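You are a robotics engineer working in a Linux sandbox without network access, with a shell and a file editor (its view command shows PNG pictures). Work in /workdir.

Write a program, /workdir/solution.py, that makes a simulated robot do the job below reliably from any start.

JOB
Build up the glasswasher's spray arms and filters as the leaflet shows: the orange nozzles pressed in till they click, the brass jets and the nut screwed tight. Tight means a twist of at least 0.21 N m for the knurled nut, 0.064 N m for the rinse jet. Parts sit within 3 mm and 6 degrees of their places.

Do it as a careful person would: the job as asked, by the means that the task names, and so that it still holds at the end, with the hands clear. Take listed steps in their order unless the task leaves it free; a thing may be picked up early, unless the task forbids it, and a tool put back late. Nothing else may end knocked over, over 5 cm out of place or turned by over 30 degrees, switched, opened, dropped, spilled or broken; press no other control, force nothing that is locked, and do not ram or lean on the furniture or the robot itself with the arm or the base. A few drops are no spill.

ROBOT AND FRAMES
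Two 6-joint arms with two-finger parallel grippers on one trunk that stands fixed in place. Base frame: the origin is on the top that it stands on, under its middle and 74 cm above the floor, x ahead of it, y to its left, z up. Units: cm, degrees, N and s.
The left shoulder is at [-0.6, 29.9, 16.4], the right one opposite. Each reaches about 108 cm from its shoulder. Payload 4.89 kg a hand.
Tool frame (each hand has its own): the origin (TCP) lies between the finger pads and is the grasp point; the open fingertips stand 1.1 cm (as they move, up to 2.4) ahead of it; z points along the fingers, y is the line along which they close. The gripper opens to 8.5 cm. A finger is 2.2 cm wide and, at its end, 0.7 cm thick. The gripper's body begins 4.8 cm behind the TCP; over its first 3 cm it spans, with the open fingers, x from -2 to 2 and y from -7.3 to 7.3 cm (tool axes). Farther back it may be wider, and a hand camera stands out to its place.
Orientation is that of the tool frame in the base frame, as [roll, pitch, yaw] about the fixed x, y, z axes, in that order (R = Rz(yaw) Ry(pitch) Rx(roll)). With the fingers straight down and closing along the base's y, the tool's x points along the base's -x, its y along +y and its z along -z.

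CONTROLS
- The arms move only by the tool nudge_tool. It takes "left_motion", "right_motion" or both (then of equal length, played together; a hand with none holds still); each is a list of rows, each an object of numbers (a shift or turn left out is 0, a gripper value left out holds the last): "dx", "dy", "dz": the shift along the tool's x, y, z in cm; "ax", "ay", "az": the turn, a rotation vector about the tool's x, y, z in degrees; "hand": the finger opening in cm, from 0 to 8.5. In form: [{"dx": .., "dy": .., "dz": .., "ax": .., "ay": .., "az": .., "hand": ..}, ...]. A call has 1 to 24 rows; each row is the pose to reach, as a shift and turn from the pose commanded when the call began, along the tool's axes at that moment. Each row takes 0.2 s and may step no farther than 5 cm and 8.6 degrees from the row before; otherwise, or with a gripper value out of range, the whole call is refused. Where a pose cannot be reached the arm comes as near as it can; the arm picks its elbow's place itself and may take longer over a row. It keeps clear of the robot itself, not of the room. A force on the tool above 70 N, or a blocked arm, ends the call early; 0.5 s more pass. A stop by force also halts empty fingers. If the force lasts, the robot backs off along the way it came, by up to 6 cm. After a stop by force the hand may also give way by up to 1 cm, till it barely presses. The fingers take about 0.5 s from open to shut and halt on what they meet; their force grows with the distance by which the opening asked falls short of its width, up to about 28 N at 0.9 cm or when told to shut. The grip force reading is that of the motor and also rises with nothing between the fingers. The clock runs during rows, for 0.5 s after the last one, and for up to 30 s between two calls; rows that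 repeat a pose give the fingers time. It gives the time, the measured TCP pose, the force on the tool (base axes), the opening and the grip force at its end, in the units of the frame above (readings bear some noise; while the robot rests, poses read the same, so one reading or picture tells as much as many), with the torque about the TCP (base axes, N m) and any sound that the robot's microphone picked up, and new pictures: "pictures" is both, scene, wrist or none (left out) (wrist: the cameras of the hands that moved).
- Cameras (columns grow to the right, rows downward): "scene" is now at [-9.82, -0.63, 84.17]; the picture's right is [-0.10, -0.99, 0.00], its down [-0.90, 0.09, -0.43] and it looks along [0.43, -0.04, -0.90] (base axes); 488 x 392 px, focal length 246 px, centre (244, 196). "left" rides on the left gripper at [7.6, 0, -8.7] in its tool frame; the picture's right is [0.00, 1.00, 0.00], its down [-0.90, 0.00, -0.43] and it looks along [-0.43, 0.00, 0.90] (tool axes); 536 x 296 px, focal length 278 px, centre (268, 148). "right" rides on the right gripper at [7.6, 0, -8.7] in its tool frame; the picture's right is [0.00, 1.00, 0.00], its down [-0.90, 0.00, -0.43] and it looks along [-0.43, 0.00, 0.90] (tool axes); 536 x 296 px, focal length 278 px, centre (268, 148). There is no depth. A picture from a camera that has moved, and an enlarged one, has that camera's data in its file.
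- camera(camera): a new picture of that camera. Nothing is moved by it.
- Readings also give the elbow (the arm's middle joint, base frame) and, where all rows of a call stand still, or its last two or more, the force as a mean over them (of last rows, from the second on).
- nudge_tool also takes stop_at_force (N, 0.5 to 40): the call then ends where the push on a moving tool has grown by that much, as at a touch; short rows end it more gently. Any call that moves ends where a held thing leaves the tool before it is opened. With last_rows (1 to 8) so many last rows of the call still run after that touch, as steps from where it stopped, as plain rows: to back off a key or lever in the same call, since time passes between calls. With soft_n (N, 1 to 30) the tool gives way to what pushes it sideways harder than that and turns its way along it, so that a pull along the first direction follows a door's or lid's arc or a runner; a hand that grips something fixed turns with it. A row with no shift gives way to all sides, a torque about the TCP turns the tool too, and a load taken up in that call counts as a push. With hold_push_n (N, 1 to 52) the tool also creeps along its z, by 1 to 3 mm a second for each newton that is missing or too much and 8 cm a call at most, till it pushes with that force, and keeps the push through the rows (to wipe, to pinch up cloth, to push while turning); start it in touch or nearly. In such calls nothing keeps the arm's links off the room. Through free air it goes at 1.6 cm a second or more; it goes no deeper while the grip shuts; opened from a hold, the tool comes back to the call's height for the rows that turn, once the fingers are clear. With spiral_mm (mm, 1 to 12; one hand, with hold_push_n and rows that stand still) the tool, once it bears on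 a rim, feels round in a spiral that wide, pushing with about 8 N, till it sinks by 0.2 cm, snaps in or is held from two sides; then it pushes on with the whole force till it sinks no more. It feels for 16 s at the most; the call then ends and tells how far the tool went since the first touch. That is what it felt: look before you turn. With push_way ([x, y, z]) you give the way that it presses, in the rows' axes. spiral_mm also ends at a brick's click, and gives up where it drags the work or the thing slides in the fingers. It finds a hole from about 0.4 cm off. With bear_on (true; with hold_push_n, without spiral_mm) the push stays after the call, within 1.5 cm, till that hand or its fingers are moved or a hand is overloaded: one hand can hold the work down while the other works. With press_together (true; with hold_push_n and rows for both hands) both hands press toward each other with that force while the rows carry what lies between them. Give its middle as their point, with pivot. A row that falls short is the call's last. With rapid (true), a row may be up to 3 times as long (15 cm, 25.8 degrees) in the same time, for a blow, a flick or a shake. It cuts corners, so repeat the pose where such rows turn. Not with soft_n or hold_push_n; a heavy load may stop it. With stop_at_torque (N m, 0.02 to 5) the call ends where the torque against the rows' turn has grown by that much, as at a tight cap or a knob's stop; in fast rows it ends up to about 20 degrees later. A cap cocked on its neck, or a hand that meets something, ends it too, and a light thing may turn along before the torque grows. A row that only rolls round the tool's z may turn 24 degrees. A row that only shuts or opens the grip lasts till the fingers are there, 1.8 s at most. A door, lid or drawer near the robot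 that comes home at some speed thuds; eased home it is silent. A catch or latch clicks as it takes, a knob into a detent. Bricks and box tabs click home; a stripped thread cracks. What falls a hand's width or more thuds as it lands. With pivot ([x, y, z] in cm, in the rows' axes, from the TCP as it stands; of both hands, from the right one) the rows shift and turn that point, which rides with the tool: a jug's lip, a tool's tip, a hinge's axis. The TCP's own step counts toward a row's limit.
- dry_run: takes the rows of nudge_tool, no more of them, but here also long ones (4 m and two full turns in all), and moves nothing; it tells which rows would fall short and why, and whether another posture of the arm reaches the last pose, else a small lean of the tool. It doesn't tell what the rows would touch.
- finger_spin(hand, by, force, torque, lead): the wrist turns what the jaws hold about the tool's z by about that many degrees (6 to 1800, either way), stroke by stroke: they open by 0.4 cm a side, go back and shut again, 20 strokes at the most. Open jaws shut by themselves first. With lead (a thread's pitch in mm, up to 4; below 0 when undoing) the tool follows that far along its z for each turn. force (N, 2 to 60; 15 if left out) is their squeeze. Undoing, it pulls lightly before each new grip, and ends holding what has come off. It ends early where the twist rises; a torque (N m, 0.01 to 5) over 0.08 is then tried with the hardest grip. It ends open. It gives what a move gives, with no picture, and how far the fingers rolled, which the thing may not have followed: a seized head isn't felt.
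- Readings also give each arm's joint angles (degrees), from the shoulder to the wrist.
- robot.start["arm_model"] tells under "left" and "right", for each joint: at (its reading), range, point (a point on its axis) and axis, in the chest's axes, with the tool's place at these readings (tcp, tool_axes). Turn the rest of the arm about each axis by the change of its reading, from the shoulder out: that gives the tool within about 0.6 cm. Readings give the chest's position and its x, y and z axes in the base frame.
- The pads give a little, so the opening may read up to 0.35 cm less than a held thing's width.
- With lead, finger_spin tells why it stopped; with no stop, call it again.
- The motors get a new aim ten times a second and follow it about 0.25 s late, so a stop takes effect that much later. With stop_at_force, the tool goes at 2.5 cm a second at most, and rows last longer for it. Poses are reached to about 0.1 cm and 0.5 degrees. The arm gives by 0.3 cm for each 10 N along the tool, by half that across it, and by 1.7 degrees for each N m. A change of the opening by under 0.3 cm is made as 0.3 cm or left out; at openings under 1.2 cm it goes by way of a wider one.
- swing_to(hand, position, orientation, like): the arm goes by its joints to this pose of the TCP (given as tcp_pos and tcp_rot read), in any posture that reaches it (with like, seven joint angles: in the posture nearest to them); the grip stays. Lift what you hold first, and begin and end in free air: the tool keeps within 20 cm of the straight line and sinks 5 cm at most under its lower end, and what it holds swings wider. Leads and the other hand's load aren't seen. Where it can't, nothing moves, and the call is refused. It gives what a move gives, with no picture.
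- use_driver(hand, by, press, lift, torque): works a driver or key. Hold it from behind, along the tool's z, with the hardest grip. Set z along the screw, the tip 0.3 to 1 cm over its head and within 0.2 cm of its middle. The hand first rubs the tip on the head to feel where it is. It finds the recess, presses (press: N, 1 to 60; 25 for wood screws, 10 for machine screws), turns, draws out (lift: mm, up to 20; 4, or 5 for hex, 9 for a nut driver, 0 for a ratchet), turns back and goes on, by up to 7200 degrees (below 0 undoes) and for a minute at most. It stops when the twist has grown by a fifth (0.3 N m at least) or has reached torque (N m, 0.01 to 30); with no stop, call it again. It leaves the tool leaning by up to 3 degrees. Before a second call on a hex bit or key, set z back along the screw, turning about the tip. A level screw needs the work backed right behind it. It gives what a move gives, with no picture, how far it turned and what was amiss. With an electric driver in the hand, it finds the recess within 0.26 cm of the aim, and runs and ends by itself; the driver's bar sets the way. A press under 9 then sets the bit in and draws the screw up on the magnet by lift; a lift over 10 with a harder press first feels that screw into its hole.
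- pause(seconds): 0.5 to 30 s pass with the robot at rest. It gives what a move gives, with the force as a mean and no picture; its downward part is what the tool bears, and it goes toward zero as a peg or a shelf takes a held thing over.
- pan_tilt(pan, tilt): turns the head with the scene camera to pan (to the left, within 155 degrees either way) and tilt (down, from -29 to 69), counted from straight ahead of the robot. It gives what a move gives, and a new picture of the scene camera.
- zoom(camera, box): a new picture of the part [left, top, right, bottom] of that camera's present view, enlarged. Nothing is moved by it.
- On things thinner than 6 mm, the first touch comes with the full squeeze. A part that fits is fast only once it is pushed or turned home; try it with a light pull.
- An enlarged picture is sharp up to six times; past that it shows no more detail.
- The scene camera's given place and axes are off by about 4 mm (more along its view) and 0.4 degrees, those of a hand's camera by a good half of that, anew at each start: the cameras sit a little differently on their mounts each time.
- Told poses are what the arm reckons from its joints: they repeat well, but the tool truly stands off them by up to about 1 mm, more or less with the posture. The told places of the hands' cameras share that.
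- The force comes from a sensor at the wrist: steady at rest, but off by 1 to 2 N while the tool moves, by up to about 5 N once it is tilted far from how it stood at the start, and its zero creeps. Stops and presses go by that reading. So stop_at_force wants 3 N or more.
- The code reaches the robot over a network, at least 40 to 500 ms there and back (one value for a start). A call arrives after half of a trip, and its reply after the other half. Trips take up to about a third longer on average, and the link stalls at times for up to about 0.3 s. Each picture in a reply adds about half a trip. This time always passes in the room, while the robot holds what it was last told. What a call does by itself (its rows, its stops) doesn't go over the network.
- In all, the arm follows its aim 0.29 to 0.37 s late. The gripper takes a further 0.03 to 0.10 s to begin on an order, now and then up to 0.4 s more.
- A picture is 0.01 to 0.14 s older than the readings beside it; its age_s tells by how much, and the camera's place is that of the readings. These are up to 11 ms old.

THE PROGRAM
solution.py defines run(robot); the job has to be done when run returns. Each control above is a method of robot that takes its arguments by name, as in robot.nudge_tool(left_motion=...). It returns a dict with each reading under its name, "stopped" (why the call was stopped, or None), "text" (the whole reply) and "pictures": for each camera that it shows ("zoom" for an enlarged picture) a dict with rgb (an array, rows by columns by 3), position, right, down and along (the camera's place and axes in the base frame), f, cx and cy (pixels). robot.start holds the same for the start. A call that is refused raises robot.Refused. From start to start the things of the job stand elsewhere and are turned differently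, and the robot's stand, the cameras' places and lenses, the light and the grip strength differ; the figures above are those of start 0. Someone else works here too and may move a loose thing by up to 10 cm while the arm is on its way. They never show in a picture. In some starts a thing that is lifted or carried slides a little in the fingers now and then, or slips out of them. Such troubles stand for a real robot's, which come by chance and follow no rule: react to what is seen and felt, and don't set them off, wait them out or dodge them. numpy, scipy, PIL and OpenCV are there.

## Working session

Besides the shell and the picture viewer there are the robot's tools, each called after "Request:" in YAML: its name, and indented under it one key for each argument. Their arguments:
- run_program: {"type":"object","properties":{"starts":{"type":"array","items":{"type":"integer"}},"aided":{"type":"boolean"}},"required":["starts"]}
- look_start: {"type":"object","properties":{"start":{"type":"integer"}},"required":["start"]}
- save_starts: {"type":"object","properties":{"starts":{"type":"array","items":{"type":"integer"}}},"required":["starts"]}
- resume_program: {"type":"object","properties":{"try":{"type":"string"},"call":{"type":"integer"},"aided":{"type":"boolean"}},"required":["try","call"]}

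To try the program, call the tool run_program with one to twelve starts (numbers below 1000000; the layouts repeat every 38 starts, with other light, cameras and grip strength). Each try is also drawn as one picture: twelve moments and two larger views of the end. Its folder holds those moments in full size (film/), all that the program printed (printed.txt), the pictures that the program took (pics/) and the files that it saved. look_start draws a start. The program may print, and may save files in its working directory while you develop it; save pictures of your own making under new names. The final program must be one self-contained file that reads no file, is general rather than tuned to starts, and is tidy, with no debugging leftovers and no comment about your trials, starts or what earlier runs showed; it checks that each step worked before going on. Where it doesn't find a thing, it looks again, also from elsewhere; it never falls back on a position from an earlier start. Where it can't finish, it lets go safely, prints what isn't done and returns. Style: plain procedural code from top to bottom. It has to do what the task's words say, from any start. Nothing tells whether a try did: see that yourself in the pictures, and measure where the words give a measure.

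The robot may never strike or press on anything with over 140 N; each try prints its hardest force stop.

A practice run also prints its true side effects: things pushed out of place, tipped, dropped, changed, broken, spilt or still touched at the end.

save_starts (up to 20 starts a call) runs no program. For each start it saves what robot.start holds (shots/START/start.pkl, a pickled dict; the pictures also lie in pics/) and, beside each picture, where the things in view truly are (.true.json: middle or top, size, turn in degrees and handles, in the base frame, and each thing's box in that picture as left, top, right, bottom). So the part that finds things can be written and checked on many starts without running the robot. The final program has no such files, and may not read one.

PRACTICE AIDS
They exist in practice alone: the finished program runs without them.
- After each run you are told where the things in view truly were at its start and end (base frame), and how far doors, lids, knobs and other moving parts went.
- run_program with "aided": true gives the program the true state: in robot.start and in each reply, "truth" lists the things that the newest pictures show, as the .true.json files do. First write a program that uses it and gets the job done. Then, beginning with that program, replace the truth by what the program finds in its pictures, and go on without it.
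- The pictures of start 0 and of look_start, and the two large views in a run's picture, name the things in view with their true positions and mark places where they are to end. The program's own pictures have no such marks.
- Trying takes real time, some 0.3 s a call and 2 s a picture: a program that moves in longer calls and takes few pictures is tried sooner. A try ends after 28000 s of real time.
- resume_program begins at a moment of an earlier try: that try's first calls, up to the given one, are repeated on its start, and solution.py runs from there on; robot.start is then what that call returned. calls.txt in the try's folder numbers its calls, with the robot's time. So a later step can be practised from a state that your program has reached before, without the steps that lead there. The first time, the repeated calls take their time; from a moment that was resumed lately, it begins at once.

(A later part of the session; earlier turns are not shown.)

```bash
cd /workdir/dev; cat p2_motion.py p3_camera.py
```

```text
# ---------------------------------------------------------------- moving

class Setback(Exception):
    """A step did not go as planned and has to be tried afresh."""


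def note(reply):
    READ.update(reply)
    HEARD.extend(re.findall(r"heard:.*(snap|click)", reply.get("text", "")))
    return reply


def opening_now(hand):
    return float(np.clip(READ[hand + "_gripper_width"], 0, 8.5))


def grips_something(hand):
    return opening_now(hand) > ASKED[hand] + 0.5


def resync(hand):
    """Take the measured pose for the commanded one, after a call that left it unknown."""
    AIM[hand], AIM_WEIGHT[hand] = tool_now(hand), 1


def send(robot, hand, poses, opening=None, **options):
    """One call of the arm through these poses."""
    start, back = AIM[hand], inverse(AIM[hand])
    rows = [dict(zip(("dx", "dy", "dz", "ax", "ay", "az"), map(float, to_twist(back @ pose)))) for pose in poses]
    if opening is not None:
        ASKED[hand] = rows[0]["hand"] = float(np.clip(opening, 0, 8.5))
    reply = note(robot.nudge_tool(**{hand + "_motion": rows}, **options))
    AIM[hand] = poses[-1]
    if reply["stopped"] and "stop_at_force" in options:
        way = (poses[-1] - start)[:3, 3]
        AIM[hand] = shift(*way * ((tool_now(hand) - start)[:3, 3] @ way) / (way @ way + 1e-9)) @ start
    elif reply["stopped"] or "hold_push_n" in options:
        resync(hand)
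    trace(hand, poses, opening, options, reply)  #D
    if hand in HELD and not grips_something(hand):
        raise Setback("the %s slipped from the fingers" % PARTS[HELD[hand][0]])
    return reply


def line(start, end, step=4.0):
    twist = to_twist(inverse(start) @ end)
    count = int(max(length(twist[:3]) / step, length(twist[3:]) / 7.0)) + 1
    return [start @ from_twist(twist * (i + 1) / count) for i in range(count)]


def follow(robot, hand, poses):
    """Move through free air; the readings, averaged over moves, keep the commanded pose known."""
    poses = poses + poses[-1:]
    for first in range(0, len(poses), 22):
        reply = send(robot, hand, poses[first:first + 22])
        if reply["stopped"]:
            raise Setback("a move was stopped: %s" % reply["stopped"])
    error = to_twist(inverse(AIM[hand]) @ tool_now(hand))
    if length(error[:3]) > 0.25 or length(error[3:]) > 1:
        log("resync", hand, rd(error))  #D
        return resync(hand)
    AIM_WEIGHT[hand] = min(AIM_WEIGHT[hand] + 1, 6)
    AIM[hand] = AIM[hand] @ from_twist(error / AIM_WEIGHT[hand])


def slide(robot, hand, goal, step=4.0):
    follow(robot, hand, line(AIM[hand], goal, step))


def feel_toward(robot, hand, goal, force, step):
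    """Move slowly toward a pose; tells whether a push of that force ended the move."""
    poses = line(AIM[hand], goal, step) + [goal]
    return any(send(robot, hand, poses[first:first + 24], stop_at_force=force)["stopped"]
               for first in range(0, len(poses), 24))


def line_up(robot, hand, goal, tip):
    """Bring a point of the tool to where it is at the goal: the arm moves in steps of 1 mm, a lean does the rest."""
    for _ in range(3):
        actual = tool_now(hand)
        miss = (carry(goal, tip) - carry(actual, tip)) * (1, 1, 0)
        if length(miss) < 0.025:
            break
        lever = carry(actual, tip) - actual[:3, 3]
        lean = np.clip(np.degrees(np.cross(lever, miss) / (lever @ lever)), -1.2, 1.2)
        pose = from_twist(np.r_[0, 0, 0, lean]) @ AIM[hand]
        pose[:3, 3] = np.r_[np.clip(actual[:2, 3], goal[:2, 3] - 0.06, goal[:2, 3] + 0.06), goal[2, 3]]
        send(robot, hand, [pose] * 3)
    log("  line up", rd(miss[:2], 3))  #D


def joint_path(hand, start, end, fineness=1):
    count = int(np.abs(end - start).max() / 7.0) + 1
    while True:
        poses = [arm_frames(hand, q)[3] for q in np.linspace(start, end, count + 1)]
        worst = max(max(length(a[:3, 3] - b[:3, 3]) / 4.5,
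                        np.degrees(np.arccos(min(1, (np.sum(a[:3, :3] * b[:3, :3]) - 1) / 2))) / 7.8)
                    for a, b in zip(poses, poses[1:]))
        if worst <= 1:
            return np.linspace(start, end, count * fineness + 1)[1:]
        count = int(count * worst) + 1


def carried_balls(hand, opening):
    balls = hand_balls(opening)
    if hand in HELD:
        name, in_hand = HELD[hand]
        balls = np.r_[balls, moved_balls(in_hand, part_balls(WORLD[name]["kind"]))]
    return balls


def route(hand, goal):
    """Joint angles of way points to the goal, as low and direct as there is room for."""
    balls, pack = carried_balls(hand, opening_now(hand)), obstacles(hand, idle=joints_now(OTHER[hand]))
    ends = [joints_now(hand), goal]
    tools = [arm_frames(hand, q)[3] for q in ends]
    gaps = [clearance(hand, tool, balls, pack, q) for tool, q in zip(tools, ends)]

    def free(start, end):
        for q in RANDOM.permutation(joint_path(hand, start, end, 3)):
            tool = arm_frames(hand, q)[3]
            wanted = min(1.5, *(gap - 0.2 + 0.15 * length(tool[:3, 3] - near[:3, 3]) for gap, near in zip(gaps, tools)))
            if clearance(hand, tool, balls, pack, q) < wanted:
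                return False
        return True

    lowest = min(tool[2, 3] for tool in tools)
    for attempt in range(400):
        height = lowest + (3 * attempt if attempt < 9 else RANDOM.uniform(0, 32))
        stray = 0 if attempt < 9 else min(8.0, attempt / 10)
        ways = [shift(*RANDOM.normal(0, stray, 2), max(0, height - tool[2, 3])) @ tool for tool in tools]
        ways = [joints_for(hand, way) if length(way[:3, 3] - tool[:3, 3]) > 0.1 else q
                for way, tool, q in zip(ways, tools, ends)]
        if attempt >= 9 and attempt % 2:
            middle = shift(RANDOM.uniform(18, 42), RANDOM.uniform(-30, 30), max(height, 18))
            ways.insert(1, joints_for(hand, middle @ downward(RANDOM.uniform(-180, 180))))
        ways = ends[:1] + [q for q in ways if q is not None] + ends[1:]
        legs = [(a, b) for a, b in zip(ways, ways[1:]) if np.abs(a - b).max() > 0]
        if all(free(a, b) for a, b in legs):
            return legs
    raise Setback("no free way for the %s arm" % hand)


def swing(robot, hand, goal):
    poses = [arm_frames(hand, q)[3] for a, b in route(hand, goal) for q in joint_path(hand, a, b)]
    follow(robot, hand, line(AIM[hand], poses[0]) + poses[1:])
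    if np.abs(joints_now(hand) - goal).max() > 8:
        raise Setback("the %s arm fell short" % hand)


def park(robot, hand):
    if np.abs(joints_now(hand) - PARKED).max() > 8:
        swing(robot, hand, PARKED)


def travel(robot, hand, goal):
    park(robot, OTHER[hand])
    q = joints_for(hand, goal)
    if q is None:
        raise Setback("a pose is out of reach")
    swing(robot, hand, q)


def set_fingers(robot, hand, opening):
    send(robot, hand, [AIM[hand]] * 2, opening)


# ---------------------------------------------------------------- taking pictures

def as_view(picture, camera):
    pose = shift(*picture["position"])
    pose[:3, :3] = np.column_stack([picture["right"], picture["down"], picture["along"]])
    return dict(rgb=np.asarray(picture["rgb"], "f4"), told=pose, camera=camera, f=picture["f"],
                centre=np.array([picture["cx"], picture["cy"]]) - 0.5)


def eye_pose(view):
    return view["told"] @ LENS.get(view["camera"], np.eye(4))


def project(view, points):
    seen = carry(inverse(eye_pose(view)), points)
    return view["centre"] + view["f"] * seen[..., :2] / np.maximum(seen[..., 2:], 0.1)


def at_height(view, pixels, height):
    """Where the rays through these pixels meet a level plane."""
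    eye = eye_pose(view)
    flat = (np.asarray(pixels, float) - view["centre"]) / view["f"]
    rays = flat @ eye[:3, :2].T + eye[:3, 2]
    return eye[:3, 3] + rays * (height - eye[2, 3]) / np.minimum(rays[..., 2:], -1e-3)


def enlarge(robot, camera, box_):
    picture = robot.zoom(camera=camera, box=[float(v) for v in box_])["pictures"]["zoom"]
    return as_view(picture, camera)


def close_up(robot, hand, point, radius):
    """A hand camera's picture of all within a radius of a point."""
    whole = FIRST[hand]
    seen = carry(inverse(tool_now(hand) @ CAMERA @ LENS.get(hand, np.eye(4))), point)
    size = np.array(whole["rgb"].shape[1::-1])
    half = size / 2 * np.clip(2 * whole["f"] * radius / seen[2] / size[1], 1 / 6, 1)
    middle = np.clip(size / 2 + whole["f"] * seen[:2] / seen[2], half, size - half)
    view = enlarge(robot, hand, np.r_[middle - half, middle + half])
    view["blockers"] = placed(finger_solids(opening_now(hand)), tool_now(hand))
    return view


def overview(robot):
    """The table from the head, pieced together from enlarged pictures, with both arms out of the way."""
    for hand in SIDE:
        park(robot, hand)
    whole = as_view(note(robot.pan_tilt(pan=0, tilt=66))["pictures"]["scene"], "scene")
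    size = np.array(whole["rgb"].shape[1::-1])
    corners = project(whole, [(x, y, 0) for x in (6, 64) for y in (-52, 46)])
    low, high = np.maximum(corners.min(0), 0).astype(int), np.minimum(corners.max(0), size).astype(int)
    tile = size // 6
    centre = (whole["centre"] + 0.5 - low) * 6 - 0.5
    columns, rows = np.meshgrid(*(np.arange(n, dtype="f4") for n in (high - low) * 6))
    total, weights = np.zeros(rows.shape + (3,), "f4"), np.full(rows.shape, 1e-6, "f4")
    counts = np.ceil((high - low) / (tile - 3)).astype(int)
    for left in np.linspace(low[0], high[0] - tile[0], counts[0]).astype(int):
        for top in np.linspace(low[1], high[1] - tile[1], counts[1]).astype(int):
            piece = enlarge(robot, "scene", (left, top, left + tile[0], top + tile[1]))
            small = whole["rgb"][top:top + tile[1], left:left + tile[0]]
            ratios = (small + 1) / (cv2.resize(piece["rgb"], tuple(tile), interpolation=cv2.INTER_AREA) + 1)
            scale = piece["f"] / whole["f"] / 6
            u, v = ((grid - c) * scale + own for grid, c, own in zip((columns, rows), centre, piece["centre"]))
            weight = np.clip(np.minimum(np.minimum(u, size[0] - 1 - u), np.minimum(v, size[1] - 1 - v)), 0, 20)
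            shown = cv2.remap(piece["rgb"], u.astype("f4"), v.astype("f4"), cv2.INTER_LINEAR)
            total += shown * np.median(ratios, (0, 1)) * weight[..., None]
            weights += weight
    return dict(whole, rgb=total / weights[..., None], f=whole["f"] * 6, centre=centre, whole=whole)


def looking_at(point, yaw, tilt, distance):
    """The tool's pose that has a point in the middle of its camera's picture."""
    return shift(*point) @ downward(yaw, tilt) @ shift(*-carry(CAMERA, (0, 0, distance)))


def unrest(name):
    """A chance cost that grows with each setback, so that the next try goes another way."""
    return RANDOM.uniform(0, min(2.0, TRIES.get(name, 0) / 2))


def viewpoints(hand, point, name=None, distance=19.0):
    """Two free poses from which the hand's camera sees a point from well apart, as (cost, poses)."""
    balls, pack = carried_balls(hand, opening_now(hand)), obstacles(hand)
    sight = obstacles(hand, without=[name])
    options = []
    for tilt, extra in ((0, 0), (0, 6), (-20, 3), (20, 3), (35, 6)):
        for yaw in range(0, 360, 20):
            tool = looking_at(point, yaw, tilt, distance + extra)
            if clearance(hand, tool, balls, pack) < 1.0:
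                continue
            eye, q = (tool @ CAMERA)[:3, 3], joints_for(hand, tool)
            ray = np.linspace(point + (0, 0, 0.8), eye, 20)[2:]
            hidden = min(distances(ray, sight).min(), distances(ray, packed(upper_arm(hand, q))).min()) < 0.8
            cost = abs(tilt) / 20 + extra / 6 + abs(q[5]) / 120 + 4 * hidden + 2 * unrest(name)
            options.append((cost, tool, eye - point))
    pairs = [(a[0] + b[0] + max(0, 36 - angle(a[2], b[2])) / 4, [a[1], b[1]])
             for i, a in enumerate(options) for b in options[:i] if angle(a[2], b[2]) > 15]
    return min(pairs, key=lambda pair: pair[0], default=(99, []))


def look_round(robot, point, radius, distance, name=None, favoured=None):
    """Move the better placed hand to two sides of a point, and give a close picture at each."""
    options = {hand: viewpoints(hand, point, name, distance) for hand in SIDE if hand not in HELD}
    hand = min(options, key=lambda either: options[either][0] + 3 * (either != favoured))
    for tool in options[hand][1]:
        travel(robot, hand, tool)
        yield close_up(robot, hand, point, radius)
```

```bash
cd /workdir/dev; cat p4_vision.py; 
```

```text
# ---------------------------------------------------------------- fitting shapes to pictures

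def outline(core, radius):
    """Points round a sweep's core, each with its outward direction."""
    count = 3 if radius < 0.3 else 6 if radius < 1.3 else 9
    if core.any():
        count = 2 if radius < 0.5 else 4
    points, outward = [], []
    for quarter in range(4):
        angles = (quarter + (np.arange(count) + 0.5) / count) * np.pi / 2
        corner = core * np.sign([np.cos(angles[0]), np.sin(angles[0])])
        points += [corner] * count
        outward += [(np.cos(a), np.sin(a)) for a in angles]
        following = corner * ((-1, 1), (1, -1))[quarter % 2]
        span = length(following - corner)
        along = 0 if span == 0 else int(2.5 * np.sqrt(span)) + 1
        points += [corner + (following - corner) * (i + 0.5) / along for i in range(along)]
        outward += [(np.cos((quarter + 1) * np.pi / 2), np.sin((quarter + 1) * np.pi / 2))] * along
    return np.array(points), np.array(outward)


def sweep_edges(profile, core, pose, eye):
    """Points, tangents, outward directions and outline flags of the edges that face an eye."""
    eye = carry(inverse(pose), eye)
    base, out = outline(core, profile[1:-1, 0].max())
    steps = np.diff(profile, axis=0)
    slopes = np.c_[steps[:, 1], -steps[:, 0]] / length(steps)[:, None]
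    rims = np.dstack([base + profile[:, :1, None] * out, np.repeat(profile[:, 1:], len(out), 1)])
    normals = np.dstack([slopes[:, :1, None] * out, np.repeat(slopes[:, 1:], len(out), 1)])
    facing = ((eye - rims[:-1]) * normals).sum(2)
    before, after = facing[:-1] > 0, facing[1:] > 0
    convex = (steps[:-1, 0] * steps[1:, 1] - steps[:-1, 1] * steps[1:, 0] > 0)[:, None]
    shown = np.where(convex, before | after, before & after)
    tangents = np.broadcast_to(np.c_[-out[:, 1], out[:, 0], np.zeros(len(out))], rims[1:-1].shape)
    edges = [(rims[1:-1][shown], tangents[shown], (normals[:-1] + normals[1:])[shown], (before != after)[shown])]
    for band in range(1, len(steps) - 1):
        if slopes[band, 0] > 0.5 and length(steps[band]) > 0.3:
            for k in np.flatnonzero(facing[band] * np.roll(facing[band], 1) < 0):
                share = facing[band, k] / (facing[band, k] - facing[band, k - 1])
                ends = rims[band:band + 2, k] * (1 - share) + rims[band:band + 2, k - 1] * share
                count = int(5 * np.sqrt(length(steps[band])))
                edges.append((ends[0] + (ends[1] - ends[0]) * (np.arange(count)[:, None] + 0.5) / count,
                              np.tile(ends[1] - ends[0], (count, 1)), np.tile(normals[band, k], (count, 1)),
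                              np.ones(count, bool)))
    points, tangents, outward, flags = (np.concatenate(column) for column in zip(*edges))
    return carry(pose, points), tangents @ pose[:3, :3].T, outward @ pose[:3, :3].T, flags


def seen_edges(view, kind, pose, blockers=(), anywhere=False):
    """A shape's unhidden edge points in its own frame, their pixels, their normals there and outline flags."""
    shape = SHAPES[kind]
    camera = inverse(pose) @ eye_pose(view)
    points, tangents, outward, flags = (np.concatenate(column) for column in zip(
        *(sweep_edges(*one, camera[:3, 3]) for one in shape["sweeps"])))
    rays = camera[:3, 3] - points
    rays /= length(rays)[:, None]
    reach = np.arange(40) * (0.1 + 0.007 * np.arange(40)) + 0.2
    pack = packed(shape["solids"] + placed(list(blockers), inverse(pose)))
    depth = distances((points + reach[:, None, None] * rays).reshape(-1, 3), pack).reshape(len(reach), -1).min(0)
    across = np.cross(tangents, rays)
    across = (across * np.sign((across * outward).sum(1))[:, None]) @ camera[:3, :2]
    pixels = project(view, carry(pose, points))
    inside = ((pixels > 3) & (pixels < np.array(view["rgb"].shape[1::-1]) - 4)).all(1)
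    shown = (depth > -0.05) & (inside | anywhere) & (length(across) > 1e-3)
    return points[shown], pixels[shown], across[shown] / length(across[shown])[:, None], flags[shown]


def smoothed(view, blur):
    cache = view.setdefault("cache", {})
    if blur not in cache:
        cache[blur] = cv2.GaussianBlur(view["rgb"], (0, 0), blur)
    return cache[blur]


def ramp(values, low, high):
    return np.clip((values - low) / (high - low), 0, 1)


HUES = {"wash nozzle": (10, 29), "rinse jet": (33, 56), "thrust washer": (-14, 7), "fine sieve": (100, 155),
        "board": (200, 232)}


def tint(kind, rgb):
    """A measure that is higher on this kind of thing than round it."""
    if kind in HUES:
        hue, saturation, _ = np.moveaxis(cv2.cvtColor(rgb + 3, cv2.COLOR_RGB2HSV), -1, 0)
        low, high = HUES[kind]
        off = np.abs((hue - (low + high) / 2 + 180) % 360 - 180) - (high - low) / 2
        return ramp(off, 5, -1) * ramp(saturation, 0.3, 0.55)
    if kind in ("spacer sleeve", "knurled nut"):
        return -np.log(rgb.max(-1) + 10)
    return np.log(rgb[..., 0] + 10) * (kind not in ("overflow pipe", "filter cup", "leaflet"))


def edge_table(view, kind, pixels, normals, flags, step, half=20):
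    """For each edge point, how much each place along its normal looks like that edge."""
    image = smoothed(view, 0.7 * step)
    offsets = np.arange(-half - 1, half + 2) * step
    profiles = 0
    for aside in (-1.5, 0, 1.5):
        grid = pixels[:, None] + offsets[:, None] * normals[:, None] + aside * step * normals[:, None, ::-1] * (-1, 1)
        profiles = profiles + cv2.remap(image, grid.astype("f4"), None, cv2.INTER_LINEAR,
                                        borderMode=cv2.BORDER_REPLICATE) / 3
    level = ndimage.uniform_filter1d(profiles.mean(2), 9, axis=1)[:, 1:-1] + 30
    contrast = length(profiles[:, 2:] - profiles[:, :-2]) / level
    table = contrast / (contrast + 0.15)
    shade = tint(kind, profiles)
    fall = shade[:, :-2] - shade[:, 2:]
    table += 0.5 * flags[:, None] * fall / (np.abs(fall) + 0.2)
    return table - ndimage.uniform_filter1d(table, 15, axis=1) * 0.7, contrast


def edge_slopes(view, pose, points, normals):
    """Pixels by which edges move along their normals for a twist of the thing, and for one of the camera."""
    own = inverse(eye_pose(view)) @ pose
    seen = carry(own, points)
    pull = view["f"] / seen[:, 2:] * np.c_[normals, -(normals * seen[:, :2]).sum(1) / seen[:, 2]]
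    turned = pull @ own[:3, :3]
    return (np.c_[turned, np.radians(np.cross(points, turned))], -np.c_[pull, np.radians(np.cross(seen, pull))])


def nearest_peaks(table, contrast, within):
    """Offsets of the edges nearest to the model's, and how far each is to be trusted."""
    half = table.shape[1] // 2
    peaks = (contrast >= np.roll(contrast, 1, 1)) & (contrast > np.roll(contrast, -1, 1))
    worth = np.where(peaks, table, 0) * np.exp(-0.5 * ((np.arange(2 * half + 1) - half) / within) ** 2)
    best, rows = worth[:, 1:-1].argmax(1) + 1, np.arange(len(table))
    a, b, c = (contrast[rows, best + i] for i in (-1, 0, 1))
    offsets = best - half + np.clip(0.5 * (a - c) / np.minimum(a - 2 * b + c, -1e-6), -0.5, 0.5)
    return offsets, np.clip(worth[rows, best], 0, 0.3) / 0.3


def edge_data(view, kind, pose, step, blockers):
    points, pixels, normals, flags = seen_edges(view, kind, pose, list(blockers) + view.get("blockers", []))
    if len(points) < 8:
        return None
    table, contrast = edge_table(view, kind, pixels, normals, flags, step)
    return (table, contrast, np.where(flags, 1.0, 0.6), *(s / step for s in edge_slopes(view, pose, points, normals)))


def pixel_scale(view, pose):
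    return view["f"] / max(1.0, carry(inverse(eye_pose(view)), pose[:3, 3])[2])


def fit(views, kind, pose, spread, reach, blockers=(), stray=0.0):
    """The pose that best explains the views' edges, the least share of edges found in a view, and their weight.

    spread is how far each part of the twist is expected to be off, reach how far the edges may be, in cm.
    """
    spread, start = np.array(spread, float) + 1e-6, pose
    pose = pose @ from_twist(RANDOM.normal(0, spread * stray))
    for share in (1.0, 0.5, 0.25) if reach else ():
        data = [edge_data(view, kind, pose, max(1, round(pixel_scale(view, pose) * reach * share / 14)), blockers)
                for view in views]
        if not any(data):
            break
        table, _, weights, slopes, _ = (np.concatenate(column) for column in zip(*filter(None, data)))
        so_far, rows = to_twist(inverse(start) @ pose), np.arange(len(table))
        mean, scatter = np.zeros(6), np.diag((spread * share) ** 2)
        for blur in (3, 2.5, 2, 1.5, 1.2, 1, 0.7, 0.7):
            twists = np.r_[[mean], RANDOM.multivariate_normal(mean, scatter, 250, method="eigh")]
            places = np.clip(np.rint(twists @ slopes.T).astype(int) + 20, 0, 40)
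            scores = ndimage.gaussian_filter1d(table, blur, axis=1)[rows, places] @ weights / weights.sum()
            best = twists[np.argsort(0.002 * (((twists + so_far) / spread) ** 2).sum(1) - scores)[:25]]
            mean, scatter = best.mean(0), 0.75 * np.cov(best.T) + 0.25 * scatter
        pose = pose @ from_twist(mean)
    for within in (3.0, 2.0, 1.5, 1.5):
        data = [edge_data(view, kind, pose, 1 + (pixel_scale(view, pose) > 70), blockers) for view in views]
        if not any(data):
            break
        table, contrast, weights, slopes, _ = (np.concatenate(column) for column in zip(*filter(None, data)))
        offsets, trust = nearest_peaks(table, contrast, within)
        weighted = slopes.T * weights * trust / 10
        pose = pose @ from_twist(np.linalg.solve(weighted @ slopes + np.diag(spread ** -2),
                                                 weighted @ offsets - to_twist(inverse(start) @ pose) / spread ** 2))
    found = [(nearest_peaks(one[0], one[1], 1.5)[1] @ one[2], one[2].sum()) if one else (0, 1) for one in data]
    return pose, min(seen / due for seen, due in found), sum(seen - 0.45 * due for seen, due in found)


def best_fit(views, kind, pose, spread, reach, blockers=()):
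    """The best of several fits from different beginnings, as (pose, match)."""
    fits = [fit(views, kind, pose, np.array(spread) / 3, reach / 4, blockers)]
    for attempt in range(12):
        fits.append(fit(views, kind, pose, spread, reach / (1 + attempt % 2), blockers, min(1.0, attempt // 2 / 2)))
        best = max(fits, key=lambda one: one[2])
        if attempt >= 2 and best[1] > 0.82:
            break
    keepfit(views, kind, pose, spread, reach, blockers, best)  #D
    return best[:2]


def calibrate(views, things):
    """Correct the cameras' told poses, and the poses of things, till all views agree."""
    cameras = sorted({view["camera"] for view in views})
    spread = np.concatenate([spread for _, spread in things] + [[0.25] * 3 + [0.25] * 3] * len(cameras)) + 1e-6
    so_far = np.zeros(len(spread))
    for step, within in ((3, 6), (3, 4), (2, 4), (2, 3), (1, 3), (1, 2), (1, 1.5), (1, 1.5)):
        matrix, vector = np.diag(spread ** -2), -so_far / spread ** 2
        for view in views:
            for i, (thing, _) in enumerate(things):
                data = edge_data(view, thing["kind"], thing["pose"], step, ())
                if data:
                    offsets, trust = nearest_peaks(data[0], data[1], within)
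                    slopes = np.zeros((len(offsets), len(spread)))
                    j = len(things) + cameras.index(view["camera"])
                    slopes[:, 6 * i:6 * i + 6], slopes[:, 6 * j:6 * j + 6] = data[3:]
                    weighted = slopes.T * data[2] * trust / 10
                    matrix, vector = matrix + weighted @ slopes, vector + weighted @ offsets
        change = np.linalg.solve(matrix, vector)
        so_far += change
        twists = [from_twist(twist) for twist in change.reshape(-1, 6)]
        for (thing, _), twist in zip(things, twists):
            thing["pose"] = thing["pose"] @ twist
        for camera, twist in zip(cameras, twists[len(things):]):
            LENS[camera] = LENS.get(camera, np.eye(4)) @ twist
```

```bash
cd /workdir/dev; cat p5_find.py; 
```

```text
# ---------------------------------------------------------------- finding things

PARTS = {kind: kind for kind in ("overflow pipe", "filter cup", "fine sieve", "bearing ring", "wash arm",
                                 "spacer sleeve", "rinse arm", "thrust washer", "knurled nut")}
PARTS.update({"wash nozzle %d" % (i + 1): "wash nozzle" for i in range(6)})
PARTS.update({"rinse jet %d" % (i + 1): "rinse jet" for i in range(4)})
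TWO_SIDED = ("overflow pipe", "bearing ring", "spacer sleeve", "thrust washer")
RINGS = ("bearing ring", "spacer sleeve", "thrust washer", "knurled nut")


def middle_of(kind):
    shape = SHAPES[kind]
    return np.array([0, 0, (shape["low"] + shape["high"]) / 2 if "low" in shape else HUB_TOP])


def size_of(kind):
    shape = SHAPES[kind]
    return np.hypot(shape["radius"], (shape["high"] - shape["low"]) / 2) if "tubes" in shape else 12.3


def solids_of(names):
    return [solid for name in names for solid in placed(SHAPES[WORLD[name]["kind"]]["solids"], WORLD[name]["pose"])]


def place_of(thing):
    return carry(thing["pose"], middle_of(thing["kind"]))


def lean_of(pose):
    return angle(pose[:3, 2], np.array([0, 0, 1.0]))


def floor_at(points):
    """The height of the table, the board or the plate under points."""
    points = np.asarray(points, float)
    heights = np.zeros(points.shape[:-1])
    for name, half, top in (("board", (14, 36), BOARD_TOP), ("plate", (9, 14), PLATE_TOP)):
        if name in WORLD:
            over = (np.abs(carry(inverse(WORLD[name]["pose"]), points)[..., :2]) < half).all(-1)
            heights = np.where(over, WORLD[name]["pose"][2, 3] + top, heights)
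    return heights


def resting(kind, yaw, lean):
    """A part's pose at rest on the plane z = 0, with its middle over the origin."""
    pose = turn("z", yaw) @ turn("y", lean) @ shift(*-middle_of(kind))
    if "tubes" not in SHAPES[kind]:
        return shift(z=middle_of(kind)[2]) @ pose
    corners = [(x, 0, z) for outer, _, low, high in SHAPES[kind]["tubes"] for z in (low, high) for x in (-outer, outer)]
    return shift(z=-carry(pose, corners)[:, 2].min()) @ pose


def settled(kind, pose):
    """A pose made exact where the part plainly rests flat; a part that is alike at both ends points up."""
    if kind not in PARTS.values():
        return pose
    middle = carry(pose, middle_of(kind))
    if kind in TWO_SIDED and pose[2, 2] < 0:
        pose = pose @ shift(z=SHAPES[kind]["high"]) @ turn("x", 180)
    for lean in (0, 90, 180):
        yaw = heading(pose[:3, 2] if lean == 90 else pose[:3, 0])
        flat = shift(*middle[:2], floor_at(middle)) @ resting(kind, yaw, lean)
        if abs(lean_of(pose) - lean) < 5 and length(carry(flat, middle_of(kind)) - middle) < 0.4:
            return flat
    return pose


def on_the_level(pose, sideways, yaw):
    """The spread of a twist that keeps a thing's height and lean."""
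    return np.r_[sideways * np.sqrt(1.0001 - pose[2, :3] ** 2), yaw * np.abs(pose[2, :3])]


def ways_to_rest(kind, toppled):
    """The headings and leans in which a part is looked for."""
    if "tubes" not in SHAPES[kind]:
        return [(yaw, 0) for yaw in np.arange(0, 360 if kind == "plate" else 180, 2.5)]
    lying = [(yaw, 109 if kind == "fine sieve" else 90) for yaw in range(0, 360, 18)]
    if kind in ("wash nozzle", "rinse jet"):
        return [(0, 0), (0, 180)] + lying
    leaning = [(yaw, lean) for lean in (20, 42) for yaw in range(0, 360, 45)] * (kind != "overflow pipe")
    return [(0, 0)] + leaning + (lying + [(0, 180)]) * toppled


def rescaled(view, factor):
    rgb = cv2.resize(smoothed(view, max(0.3, 0.4 / factor)), None, fx=factor, fy=factor)
    return dict(view, rgb=rgb, f=view["f"] * factor, centre=(view["centre"] + 0.5) * factor - 0.5, cache={})


def direction_maps(view, kind):
    """How much each pixel looks like an inner edge, or like the outline, for 16 directions of its normal."""
    image = smoothed(view, 0.8)
    level = cv2.blur(image.mean(2), (7, 7)) + 30
    slopes = [cv2.Sobel(image, -1, *order) / 4 for order in ((1, 0), (0, 1))]
    shade = cv2.GaussianBlur(tint(kind, image).astype("f4"), (0, 0), 0.6)
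    falls = [cv2.Sobel(shade, -1, *order) / -4 for order in ((1, 0), (0, 1))]
    directions = [(float(np.cos(a)), float(np.sin(a))) for a in np.arange(16) * np.pi / 8]
    contrast = [length(c * slopes[0] + s * slopes[1]) / level for c, s in directions[:8]]
    edges = [one / (one + 0.15) for one in contrast]
    inner = [cv2.GaussianBlur(edges[i] - 0.7 * edges[i - 4], (0, 0), 0.8) for i in range(8)] * 2
    fall = [c * falls[0] + s * falls[1] for c, s in directions]
    outer = [one + cv2.GaussianBlur(0.5 * f / (np.abs(f) + 0.2), (0, 0), 0.8) for one, f in zip(inner, fall)]
    return np.array([0.6 * one for one in inner] + outer, "f4")


def likely_pixels(view, kind, scale):
    """Where the middle of this kind of thing may be, by colour or by darkness."""
    image = smoothed(view, 0.8)
    if kind in HUES:
        return cv2.GaussianBlur(tint(kind, image), (0, 0), 0.6 * scale) > 0.15
    square = np.ones((int(6 * scale),) * 2, "u1")
    if kind == "bearing ring":
        ratio = (cv2.morphologyEx(image.min(2), cv2.MORPH_OPEN, square) + 5) / (image.min(2) + 5)
        return cv2.GaussianBlur(ratio, (0, 0), scale) < 0.93
    ratio = (image.max(2) + 5) / (cv2.morphologyEx(image.max(2), cv2.MORPH_CLOSE, square) + 5)
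    if kind == "overflow pipe":
        return ratio > 0
    return cv2.GaussianBlur(ratio, (0, 0), (0.3 if "arm" in kind else 0.8) * scale) < 0.8


def in_sight(view, points):
    """Which points lie on the table with nothing big, and no part that is in its place, before them."""
    big = ROOM[1:] + view.get("blockers", []) + solids_of({"leaflet"} & set(WORLD))
    big += placed([TRAY], WORLD["board"]["pose"]) + [upper_arm(hand, PARKED)[2] for hand in SIDE]
    rays = eye_pose(view)[:3, 3] - points
    rays /= length(rays)[:, None]
    shown = points[:, 1] > -50
    for solids, depth, reaches in ((big, 0.9, (0, 2, 5, 8, 11, 15)), (solids_of(SEATED), 0, range(16))):
        for reach in reaches if solids else ():
            shown &= distances(points + reach * rays, packed(solids)) > -depth
    return shown


def changes(view, earlier):
    """The points of the table at which two pictures from the head differ."""
    points = np.mgrid[6:64:0.5, -52:46:0.5, 0:1].reshape(3, -1).T
    points[:, 2] = floor_at(points) + 0.8
    now, then = (cv2.remap(smoothed(one, 3), project(one, points)[None].astype("f4"), None, cv2.INTER_LINEAR)[0]
                 for one in (view, earlier))
    ratios = np.log((now + 15) / (then + 15))
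    return points[length(ratios - np.median(ratios, 0)) > 0.25]


def credit(view, kind, points):
    """How far a match at each point is believed: less where none is expected, least where one was refuted."""
    factors = np.ones(len(points))
    if "expected" in view:
        factors[view["expected"].query(points[:, :2])[0] > 0.8] = 0.85
    for point in [point for other, point in REFUTED if other == kind]:
        factors[length((points - point)[:, :2]) < 1.5] *= 0 if view["camera"] == "scene" else 0.9
    return factors


def steadiness(kind, pose):
    """Less than one for a ring on its rim: it hardly stays so, and many shadows look like it."""
    return 0.78 if kind in RINGS and abs(lean_of(pose) - 90) < 30 else 1.0


def elbow_room(kind, pose):
    """Less than one for a loose part that would reach into the plate or what is built on it."""
    balls = moved_balls(pose, part_balls(kind))
    return 1 - 0.5 * ramp(-distances(balls[:, :3], packed(solids_of(["plate", *SEATED]))).min(), 0.2, 0.6)


def candidates(view, kind, count, near=None, toppled=False):
    """The poses at which a kind's edges match a picture best; near is (point, radius) to search only there."""
    reference = np.array([33.0, 0, 0]) if near is None else near[0]
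    scale = 14 if kind in ("wash nozzle", "rinse jet") else 10 if "tubes" in SHAPES[kind] else 6
    view = rescaled(view, scale / pixel_scale(view, shift(*reference)))
    rows, columns = np.nonzero(likely_pixels(view, kind, scale)[::2, ::2])
    pixels = np.c_[columns, rows] * 2
    rise = middle_of(kind)[2] - SHAPES[kind].get("low", 0)
    floors = floor_at(at_height(view, pixels, BOARD_TOP + rise))
    if reference[2] - size_of(kind) > floor_at(reference) + 0.3:
        floors[:] = reference[2] - rise
    points = at_height(view, pixels, floors[:, None] + rise)
    allowed = np.ones(len(points), bool) if near is None else length((points - near[0])[:, :2]) < near[1]
    allowed[allowed] = in_sight(view, points[allowed])
    pixels, points, floors = pixels[allowed], points[allowed], floors[allowed]
    factors = credit(view, kind, points)
    maps = np.pad(direction_maps(view, kind), ((0, 0), (120, 120), (120, 120)))
    cell_size = length(eye_pose(view)[:3, 3] - reference) / (6 if scale > 6 else 3)
    cells = np.rint((points - reference)[:, :2] / cell_size) @ (1, 100)
    found = []
    for cell in np.unique(cells):
        own = np.flatnonzero(cells == cell)
        centre = points[own].mean(0)
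        for yaw, lean in ways_to_rest(kind, toppled):
            rest = resting(kind, yaw, lean)
            lift = carry(rest, middle_of(kind))[2]
            pose = shift(*centre[:2], floors[own].mean()) @ rest
            _, edge, normals, flags = seen_edges(dict(view, blockers=[]), kind, pose, anywhere=True)
            few = slice(None, None, len(edge) // 70 + 1)
            offsets = np.rint(edge - project(view, carry(pose, middle_of(kind))))[few].astype(int).clip(-119, 119) + 120
            layers = np.rint(np.arctan2(normals[:, 1], normals[:, 0]) * 8 / np.pi).astype(int) % 16 + 16 * flags
            scores = maps[layers[few], pixels[own, 1:] + offsets[:, 1], pixels[own, :1] + offsets[:, 0]].mean(1)
            scores *= factors[own] * steadiness(kind, pose)
            for _ in range(3):
                best = own[scores.argmax()]
                spot = at_height(view, pixels[best], floors[best] + lift)
                found.append((scores.max(), shift(*spot[:2], floors[best]) @ rest))
                scores[length(pixels[own] - pixels[best]) < scale] = -1
    chosen = []
    for score, pose in sorted(found, key=lambda pair: -pair[0]):
        same = [other for other in chosen
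                if length((carry(pose, middle_of(kind)) - carry(other, middle_of(kind)))[:2]) < 1]
        if score > 0.05 and len(chosen) < count and len(same) < (3 if near is None else 6) and all(
                angle(pose[:3, 2], other[:3, 2]) > 30 for other in same):
            chosen.append(pose)
    return chosen


def freedom(kind, sideways, upward, lean):
    """The spread of a part's twist: turned parts have no turn of their own."""
    if "tubes" in SHAPES[kind]:
        return [sideways, sideways, max(sideways, upward), lean, lean, 0]
    return [sideways, sideways, upward, lean / 10, lean / 10, 2 * sideways + 0.5]


def find_board(view):
    rows, columns = np.nonzero(cv2.GaussianBlur(tint("board", smoothed(view, 2)), (0, 0), 2)[::3, ::3] > 0.3)
    points = at_height(view, np.c_[columns, rows] * 3, BOARD_TOP)[:, :2]
    blue = np.histogram2d(*points.T, bins=(np.arange(0, 71), np.arange(-60, 61)))[0] > 3
    covered = ndimage.uniform_filter(blue.astype(float), (28, 72), mode="constant")
    if covered.max() < 0.25:
        raise Setback("the parts board is not to be seen")
    middle = np.argwhere(covered > covered.max() - 0.005).mean(0) - (0, 60)
    (x, y), _, yaw = cv2.minAreaRect(points[(np.abs(points - middle) < (17, 39)).all(1)].astype("f4"))
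    pose = fit([view], "board", shift(x, y) @ turn("z", (yaw + 45) % 90 - 45), [1, 1, 0.3, 0, 0, 1], 2)[0]
    pose[2, 3] = 0
    WORLD["board"] = dict(kind="board", pose=pose)


def find_leaflet(view):
    pose = WORLD["board"]["pose"] @ shift(26)
    for offsets, reach in (([(x, y) for x in (-4, 0, 4) for y in range(-15, 16, 3)], 3),
                           ([(x, 0) for x in np.arange(-3, 3.1, 0.5)], 0.7)):
        fits = [fit([view, view["whole"]], "leaflet", pose @ shift(*offset), [reach / 2] * 2 + [0, 0, 0, 2], reach)
                for offset in offsets]
        pose = max(fits, key=lambda one: one[2])[0]
    WORLD["leaflet"] = dict(kind="leaflet", pose=pose)


def find_plate(view):
    found = sightings(view, "plate", candidates(view, "plate", 3, (WORLD["board"]["pose"][:3, 3], 24)))
    if not found or found[0][0] < 0.4:
        raise Setback("the sump plate is not to be seen")
    pose = found[0][1]
    WORLD["plate"] = dict(kind="plate", pose=shift(*pose[:2, 3], BOARD_TOP) @ turn("z", heading(pose[:3, 0])))


def sightings(view, kind, guesses):
    """Guessed poses fitted to the picture, as (match, pose), the best first."""
    fits = [fit([view], kind, pose, freedom(kind, 0.2, 0.2, 6), 0.5) for pose in guesses]
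    return sorted(((match, settled(kind, pose)) for pose, match, _ in fits), key=lambda pair: -pair[0])


def assign(view, wanted, near=None):
    """Find the wanted parts in a picture, none of them where a known part is, and note them."""
    eye = eye_pose(view)[:3, 3]
    taken = [place_of(thing) for name, thing in WORLD.items() if name not in wanted and name in PARTS]
    spots, best = [], {}
    for kind in sorted({PARTS[name] for name in wanted}):
        names = [name for name in PARTS if PARTS[name] == kind]
        guesses = candidates(view, kind, 5 + 3 * len(names), near, any(map(TRIES.get, names)))
        guesses += [WORLD[name]["pose"] for name in names if name in wanted and name in WORLD]
        for match, pose in sightings(view, kind, guesses):
            place = carry(pose, middle_of(kind))
            ray = (eye - place) / length(eye - place)
            match *= elbow_room(kind, pose)
            match *= (match > 0.68) * credit(view, kind, place[None])[0] * steadiness(kind, pose)
            if match and not any(length(np.cross(ray, other - place)) < 1.1 for other in taken):
                if not any(length((place - spot)[:2]) < 1.3 for spot in spots):
                    spots.append(place)
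                best.setdefault((kind, np.argmin([length((place - spot)[:2]) for spot in spots])), (match, pose))
    matches = np.array([[best.get((PARTS[name], i), (0,))[0] for i in range(len(spots))] for name in wanted])
    for name in wanted:
        WORLD.pop(name, None)
    for row, column in zip(*linear_sum_assignment(matches ** 3, maximize=True)):
        if matches[row, column]:
            WORLD[wanted[row]] = dict(kind=PARTS[wanted[row]], pose=best[PARTS[wanted[row]], column][1])
            WORLD[wanted[row]]["match"] = matches[row, column]  #D


def neighbours(name, point, within=10):
    """The solids of the other things near a point."""
    skipped = [name, "leaflet"] + [held for held, _ in HELD.values()]
    solids = solids_of(other for other in WORLD if other not in skipped) + ROOM[4:6]
    return [solid for solid in solids if distances(point[None], packed([solid]))[0] < within]


def measure(views, name):
    """A part's pose from close pictures, and the share of its edges that the worse of them shows."""
    thing = WORLD[name]
    kind, place = thing["kind"], place_of(thing)
    blockers = [solid for solid in neighbours(name, place) if solid[1][0] > 2 or solid[1][2] > 1.5]
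    guesses = [thing["pose"]] + [pose for view in views for pose in candidates(view, kind, 4, (place, 1.3), True)]
    fits = []
    for _ in range(3 if "tubes" in SHAPES[kind] else 1):
        for reach in (0.9, 0.5):
            fits += [fit(views, kind, guess, freedom(kind, 0.4 * reach, 0.5 * reach, 9 * reach), reach, blockers)
                     for guess in guesses]
            best = [pose for pose, _, _ in sorted(fits, key=lambda one: -one[2])[:3]]
            guesses = best + [pose @ shift(z=height) @ turn("x", 180) for pose in best
                              for height in {SHAPES[kind]["high"], 2 * middle_of(kind)[2]}]
        pose, match, _ = fit(views, kind, best[0], freedom(kind, 0.1, 0.1, 3), 0.25, blockers)
        if match > 0.75:
            break
        middle = shift(*carry(pose, middle_of(kind))) @ turn("z", RANDOM.uniform(0, 360))
        guesses = [middle @ turn("z", yaw) @ turn("y", lean) @ shift(*-middle_of(kind))
                   for yaw, lean in ways_to_rest(kind, True)]
    return settled(kind, pose), match
```

```bash
cd /workdir/dev; cat p6_plan.py; 
```

```text
# ---------------------------------------------------------------- choosing grips

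# kind -> half width, the heights between which it is gripped, and how low fingers may reach at its place
GRIPS = {"overflow pipe": (1.2, 0.2, 8.8, 5.0), "filter cup": (2.4, 0.3, 3.8, 2.0), "fine sieve": (0.65, 0.8, 4.05, 3.05),
         "bearing ring": (2.1, 0, 1.0, 0.2), "wash arm": (1.5, 0, 2.4, 0.2), "wash nozzle": (0.8, 0, 1.22, 0.25),
         "spacer sleeve": (1.645, 0, 2.2, 0.4), "rinse arm": (1.2, 0, 2.0, 0.2), "thrust washer": (1.4, 0, 1.0, 0.2),
         "knurled nut": (1.56, 0.63, 1.82, 0.6), "rinse jet": (0.87, 0, 1.28, 0.25)}

# name -> what takes it, its pose there, and how far over that it meets the rim and is free to move sideways
SEATS = {"overflow pipe": ("plate", shift(*PIPE_SEAT, PLATE_TOP - 1.6), 1.6, 1.6),
         "filter cup": ("plate", shift(*CUP_SEAT, PLATE_TOP - 1.6), 1.6, 1.6),
         "fine sieve": ("filter cup", shift(z=0.4), 3.4, 3.4)}
for part, height, spin in (("bearing ring", HUB_TOP, 0), ("wash arm", 6.4, 90), ("spacer sleeve", 8.8, 0),
                           ("rinse arm", 11.0, 0), ("thrust washer", SQUARE_TOP, 0), ("knurled nut", 14.0, 0)):
    rim = SQUARE_TOP if height < SQUARE_TOP else THREAD_TOP
    SEATS[part] = "plate", shift(z=height) @ turn("z", spin), rim - height, THREAD_TOP - height
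for part, arm, depth in (("wash nozzle", "wash arm", 0.9), ("rinse jet", "rinse arm", 0.5)):
    for number, hole in enumerate(sorted(SHAPES[arm]["holes"], key=abs), 1):
        SEATS["%s %d" % (part, number)] = arm, shift(hole, 0, SHAPES[arm]["thick"]), depth, depth

# kind -> how far over its place it comes to bear before it is pressed or screwed home
PROUD = {"wash nozzle": 0.3, "knurled nut": 0.75, "rinse jet": 0.34}

# kind -> the twist to which it is screwed in, and the twist that it then has to withstand, in N m
THREADS = {"knurled nut": (0.3, 0.25), "rinse jet": (0.1, 0.085)}
PITCH = 0.125


def seat_of(name):
    return WORLD[SEATS[name][0]]["pose"] @ SEATS[name][1]


def grips(kind, tilt):
    """Places on a part for the middle of the fingertips' edge at one tilt of the tool, and how poor each is."""
    _, low, high, _ = GRIPS[kind]
    x, z = np.meshgrid(np.arange(-15, 16) / 10, np.arange(low - 1.5, high + 1.5, 0.05))
    edges = np.c_[x.ravel(), np.zeros(x.size), z.ravel()]
    wall = (np.linspace((0, 0, low), (0, 0, high), 40)[:, None] - edges) @ downward(0, tilt)[:3, :3]
    touch = ramp(np.abs(wall[..., 0]), 1.1, 0.7) * ramp(wall[..., 2], 0, -0.3) * ramp(wall[..., 2], -3.2, -2.9)
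    span = touch.mean(0) * (high - low)
    centre = (wall * touch[..., None]).sum(0) / (touch.sum(0)[:, None] + 1e-6)
    poor = (3 * ramp(span, min(high - low, 2.2), 0) + 0.4 * np.abs(centre[:, 0]) + 0.1 * np.abs(centre[:, 2] + 1)
            + 0.03 * np.abs(edges[:, 2] - (low + high) / 2))
    return edges[span > 0.3], poor[span > 0.3]


def lowest_corner(pose, edges, tilt, half_width):
    """How low the fingertips reach for each of these grips on a part at a pose."""
    rises = np.abs((pose @ downward(0, tilt))[2, :2])
    return carry(pose, edges)[:, 2] - rises @ (1.1, half_width + 1.0)


def ways_to_hold(name, lean):
    """Grips across a part that suit both where it lies and the lean at which it is to be set down.

    The lean is None for its place. Each way has a cost, the part's pose as gripped, the tool's pose on it,
    the width between the fingers and the part's pose as it is to rest.
    """
    kind, pose = WORLD[name]["kind"], WORLD[name]["pose"]
    half_width, _, _, lowest = GRIPS[kind]
    round_ = "tubes" in SHAPES[kind]
    if round_:
        pose = pose @ turn("z", heading(-pose[2, :2]))
    bottom = place_of(WORLD[name])[2] - carry(resting(kind, 0, lean_of(pose)), middle_of(kind))[2]
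    steepest = 65 if lean is not None else 0 if kind in THREADS else 30
    for tilt in range(-170, 181, 10):
        last_slant = abs(abs(tilt) - (lean or 0))
        if last_slant > steepest:
            continue
        edges, poor = grips(kind, tilt)
        rest = np.eye(4) if lean is None else resting(kind, 0, np.copysign(lean, tilt))
        suits = lowest_corner(rest, edges, tilt, half_width) > (lowest if lean is None else 0.2) - 0.01
        if lean is None and kind in THREADS:
            suits &= edges[:, 0] == 0
        for spin in range(0, 360, 15 if round_ else 180):
            spun = pose @ turn("z", spin)
            way = spun @ downward(0, tilt)
            slant = 180 - lean_of(way)
            if slant > 65:
                continue
            heights = lowest_corner(spun, edges, tilt, half_width) - bottom
            fitting = [np.where(suits & (heights > rise), poor, np.inf) for rise in (0.19, 0.6, 1.1, 1.5)]
            for best in {costs.argmin() for costs in fitting if costs.min() < np.inf}:
                cost = poor[best] + (slant / 50) ** 2 + (last_slant / (25 if lean is None else 50)) ** 2 + abs(way[2, 1])
                grip = shift(*edges[best]) @ downward(0, tilt) @ shift(z=-fingertip(2 * half_width))
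                yield dict(cost=cost, pose=spun, grip=grip, width=2 * half_width, rest=rest)


def ways_to_shift(name):
    """Grips from above on any two sides of a part, good enough to move it into the open as it lies."""
    kind, pose, middle = WORLD[name]["kind"], WORLD[name]["pose"], place_of(WORLD[name])
    points = carry(pose, part_balls(kind)[:, :3])
    foot = np.r_[middle[:2], points[:, 2].min()]
    low = max(0.25, middle[2] - foot[2] - 1.0)
    for yaw in range(0, 360, 15):
        across = (points - foot) @ downward(yaw)[:3, 1]
        oblique = abs(np.sin(2 * np.arcsin(np.clip(pose[:3, 2] @ downward(yaw)[:3, 1], -1, 1))))
        for tilt, aside, rise in itertools.product((0, -15, 15), (0, -0.45, 0.45, -0.85, 0.85), (0, 0.3)):
            edge = foot + (0, 0, low + rise + 1.1 * abs(np.sin(np.radians(tilt))))
            if np.ptp(across) < 7.2 and edge[2] < middle[2] - 0.15:
                tool = (shift(*edge) @ downward(yaw, tilt)
                        @ shift(aside, (across.min() + across.max()) / 2, -fingertip(np.ptp(across))))
                cost = 1.5 * oblique + np.ptp(across) / 2 + abs(tilt) / 15 + 2 * abs(aside) + 3 * rise
                yield dict(cost=cost, pose=pose, grip=inverse(pose) @ tool, width=np.ptp(across),
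                           rest=shift(*-foot) @ pose)


def ways_by_the_hub(name):
    """Grips along an arm, on the ends of its hub, to move it away from what it lies against."""
    shape = SHAPES[PARTS[name]]
    width = 2 * shape["solids"][1][1][0]
    for yaw, aside in itertools.product((90, 270), (0, -0.4, 0.4)):
        grip = shift(z=shape["thick"] + 0.12) @ downward(yaw) @ shift(aside, 0, -fingertip(width))
        yield dict(cost=2 * abs(aside), pose=WORLD[name]["pose"], grip=grip, width=width, rest=np.eye(4))


def awkwardness(hand, tool, width, spare, heights, pack):
    """How cramped the hand is as it opens and shuts at a pose, backs off and rises; infinite where it can't."""
    opened, shut = hand_balls(width + spare), hand_balls(width)
    checks = [(tool, opened), (tool, shut)] + [(tool @ shift(z=-back), opened) for back in (5, 2.5, 1)]
    checks += [(shift(z=height) @ tool, shut) for height in heights]
    bumps = sum(length(off[:3, 3]) < 0.35 and off[2, 2] > 0.99 and abs(off[1, 1]) > 0.98
                for off in (inverse(tool) @ pose for pose in BUMPED))
    if bumps > 1 or any(clearance(hand, pose, balls, pack) < 0.03 for pose, balls in checks):
        return np.inf
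    q = joints_for(hand, tool)
    to_limits = np.minimum(q - JOINT_LOW, JOINT_HIGH - q)
    balls = moved_balls(tool, opened)
    strays = np.array([(x * far, y * far, 0) for far in (0.3, 0.8) for x, y in ((1, 0), (0, 1), (-1, 0), (0, -1))])
    gaps = distances((balls[:, :3] + strays[:, None]).reshape(-1, 3), pack).reshape(len(strays), -1) - balls[:, 3]
    to_trunk = least_gap(balls, packed(upper_arm(hand, q) + upper_arm(OTHER[hand], PARKED)))
    return ((gaps.min(1) < 0) @ np.repeat((1.2, 0.3), 4) + abs(q[5]) / 300 + 2 * ramp(to_limits, 15, 0).sum()
            + 6 * ramp(to_trunk, 6, 0) + 3 * bumps)


def free_spots(name):
    """Level places with room round them to set a part down, as (cost, point), the best first."""
    kind, pack = WORLD[name]["kind"], obstacles("left", without=[name])
    size = {"overflow pipe": 5.0, "wash arm": 12.0, "rinse arm": 12.0}.get(kind, SHAPES[kind]["radius"] + 0.8)
    around = np.array([(np.cos(a), np.sin(a), 0) for a in np.arange(12) * np.pi / 6])
    if "holes" in SHAPES[kind]:
        footprint = np.array([(x, y, 0) for x in np.linspace(-size, size, 13) for y in (-2.2, 0, 2.2)])
    else:
        footprint = np.concatenate([around * far for far in np.linspace(0, size, 4)])
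    surroundings = np.concatenate([around * far for far in (3.0, 4.0, 5.5)])
    spots = []
    for x in np.arange(18.0, 45, 1.5):
        for y in np.arange(-42.0, 42, 1.5):
            spot = np.array([x, y, floor_at((x, y, 0))])
            gaps = distances(np.r_[footprint, surroundings] + spot + (0, 0, 0.5), pack)
            if spot[2] < PLATE_TOP and np.abs(gaps[:len(footprint)] - 0.5).max() < 0.1:
                cost = 0.15 * (gaps < 0.4).sum() + length(spot - place_of(WORLD[name])) / 40 + abs(x - 30) / 30
                spots.append((cost + unrest(name), spot))
    chosen = []
    for cost, spot in sorted(spots, key=lambda pair: pair[0]):
        if len(chosen) < 20 and all(length(spot - other) > 4 + len(chosen) / 4 for _, other in chosen):
            chosen.append((cost, spot))
    return chosen


def best_release(hand, name, way, spots, packs):
    """The least awkward pose for a held part on one of these spots, or with none at its place, as (cost, pose)."""
    kind = WORLD[name]["kind"]
    spins = range(0, 360, 15 if "tubes" in SHAPES[kind] else 180)
    if spots is None:
        free = SEATS[name][3]
        heights, goals = (free / 2, free, free + 3), [(0, seat_of(name) @ turn("z", spin)) for spin in spins]
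    else:
        heights = (3,)
        goals = [(cost, shift(*spot) @ turn("z", spin) @ way["rest"]) for cost, spot in spots for spin in spins]
    best = (np.inf, None)
    for cost, pose in goals:
        if cost < best[0]:
            cost += awkwardness(hand, pose @ way["grip"], way["width"], 0.5, heights, packs[hand]) + unrest(name)
        for degrees in (-12, 12) if spots is None and kind == "wash nozzle" and cost < best[0] else ():
            turned = pose @ turn("z", degrees) @ way["grip"]
            cost += 5 * (clearance(hand, turned, hand_balls(way["width"]), packs[hand]) < 0.03)
        if cost < best[0] and abs(lean_of(pose) - 90) < 35:
            next_grip = shift(*carry(pose, middle_of(kind))) @ downward(heading(-pose[:3, 2]), 30) @ shift(z=-2.5)
            cost += min(awkwardness(either, next_grip, 2 * GRIPS[kind][0], 1.2, (), packs[either]) for either in SIDE)
        if cost < best[0]:
            best = cost, pose
    return best


def best_move(name, ways, spots, packs):
    """The cheapest of these ways, completed by the hand, the fingers' spare opening and the part's goal; or None."""
    best, releases = dict(cost=np.inf), {}
    for way, hand in itertools.product(sorted(ways, key=lambda one: one["cost"]), SIDE):
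        for spare, penalty in ((1.2, 0), (0.6, 1)):
            cost = way["cost"] + penalty + unrest(name)
            if cost < best["cost"]:
                cost += awkwardness(hand, way["pose"] @ way["grip"], way["width"], spare, (3,), packs[hand])
            if cost < best["cost"]:
                key = hand, way["grip"].round(2).tobytes()
                if key not in releases:
                    releases[key] = best_release(hand, name, way, spots, packs)
                if cost + releases[key][0] < best["cost"]:
                    best = dict(way, cost=cost + releases[key][0], hand=hand, spare=spare, goal=releases[key][1],
                                final=spots is None)
    return best if "hand" in best else None


def plan_move(name, to_place):
    """How to take a part to its place, or else a step nearer: upright, on its side or just into the open."""
    choices = [ways_to_hold(name, None)] * to_place + [ways_to_hold(name, 0)]
    if "holes" in SHAPES[PARTS[name]]:
        choices.append(ways_by_the_hub(name))
    else:
        choices += [ways_to_hold(name, 115)] * int(lean_of(WORLD[name]["pose"]) > 125) + [ways_to_shift(name)]
    choices, spots = [list(ways) for ways in choices], free_spots(name)
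    for margin in (3.0, 1.5, 0.3):
        packs = {hand: obstacles(hand, without=[name], margin=margin) for hand in SIDE}
        for step, ways in enumerate(choices):
            move = best_move(name, ways, None if to_place and step == 0 else spots, packs)
            if move:
                return move
    return None
```

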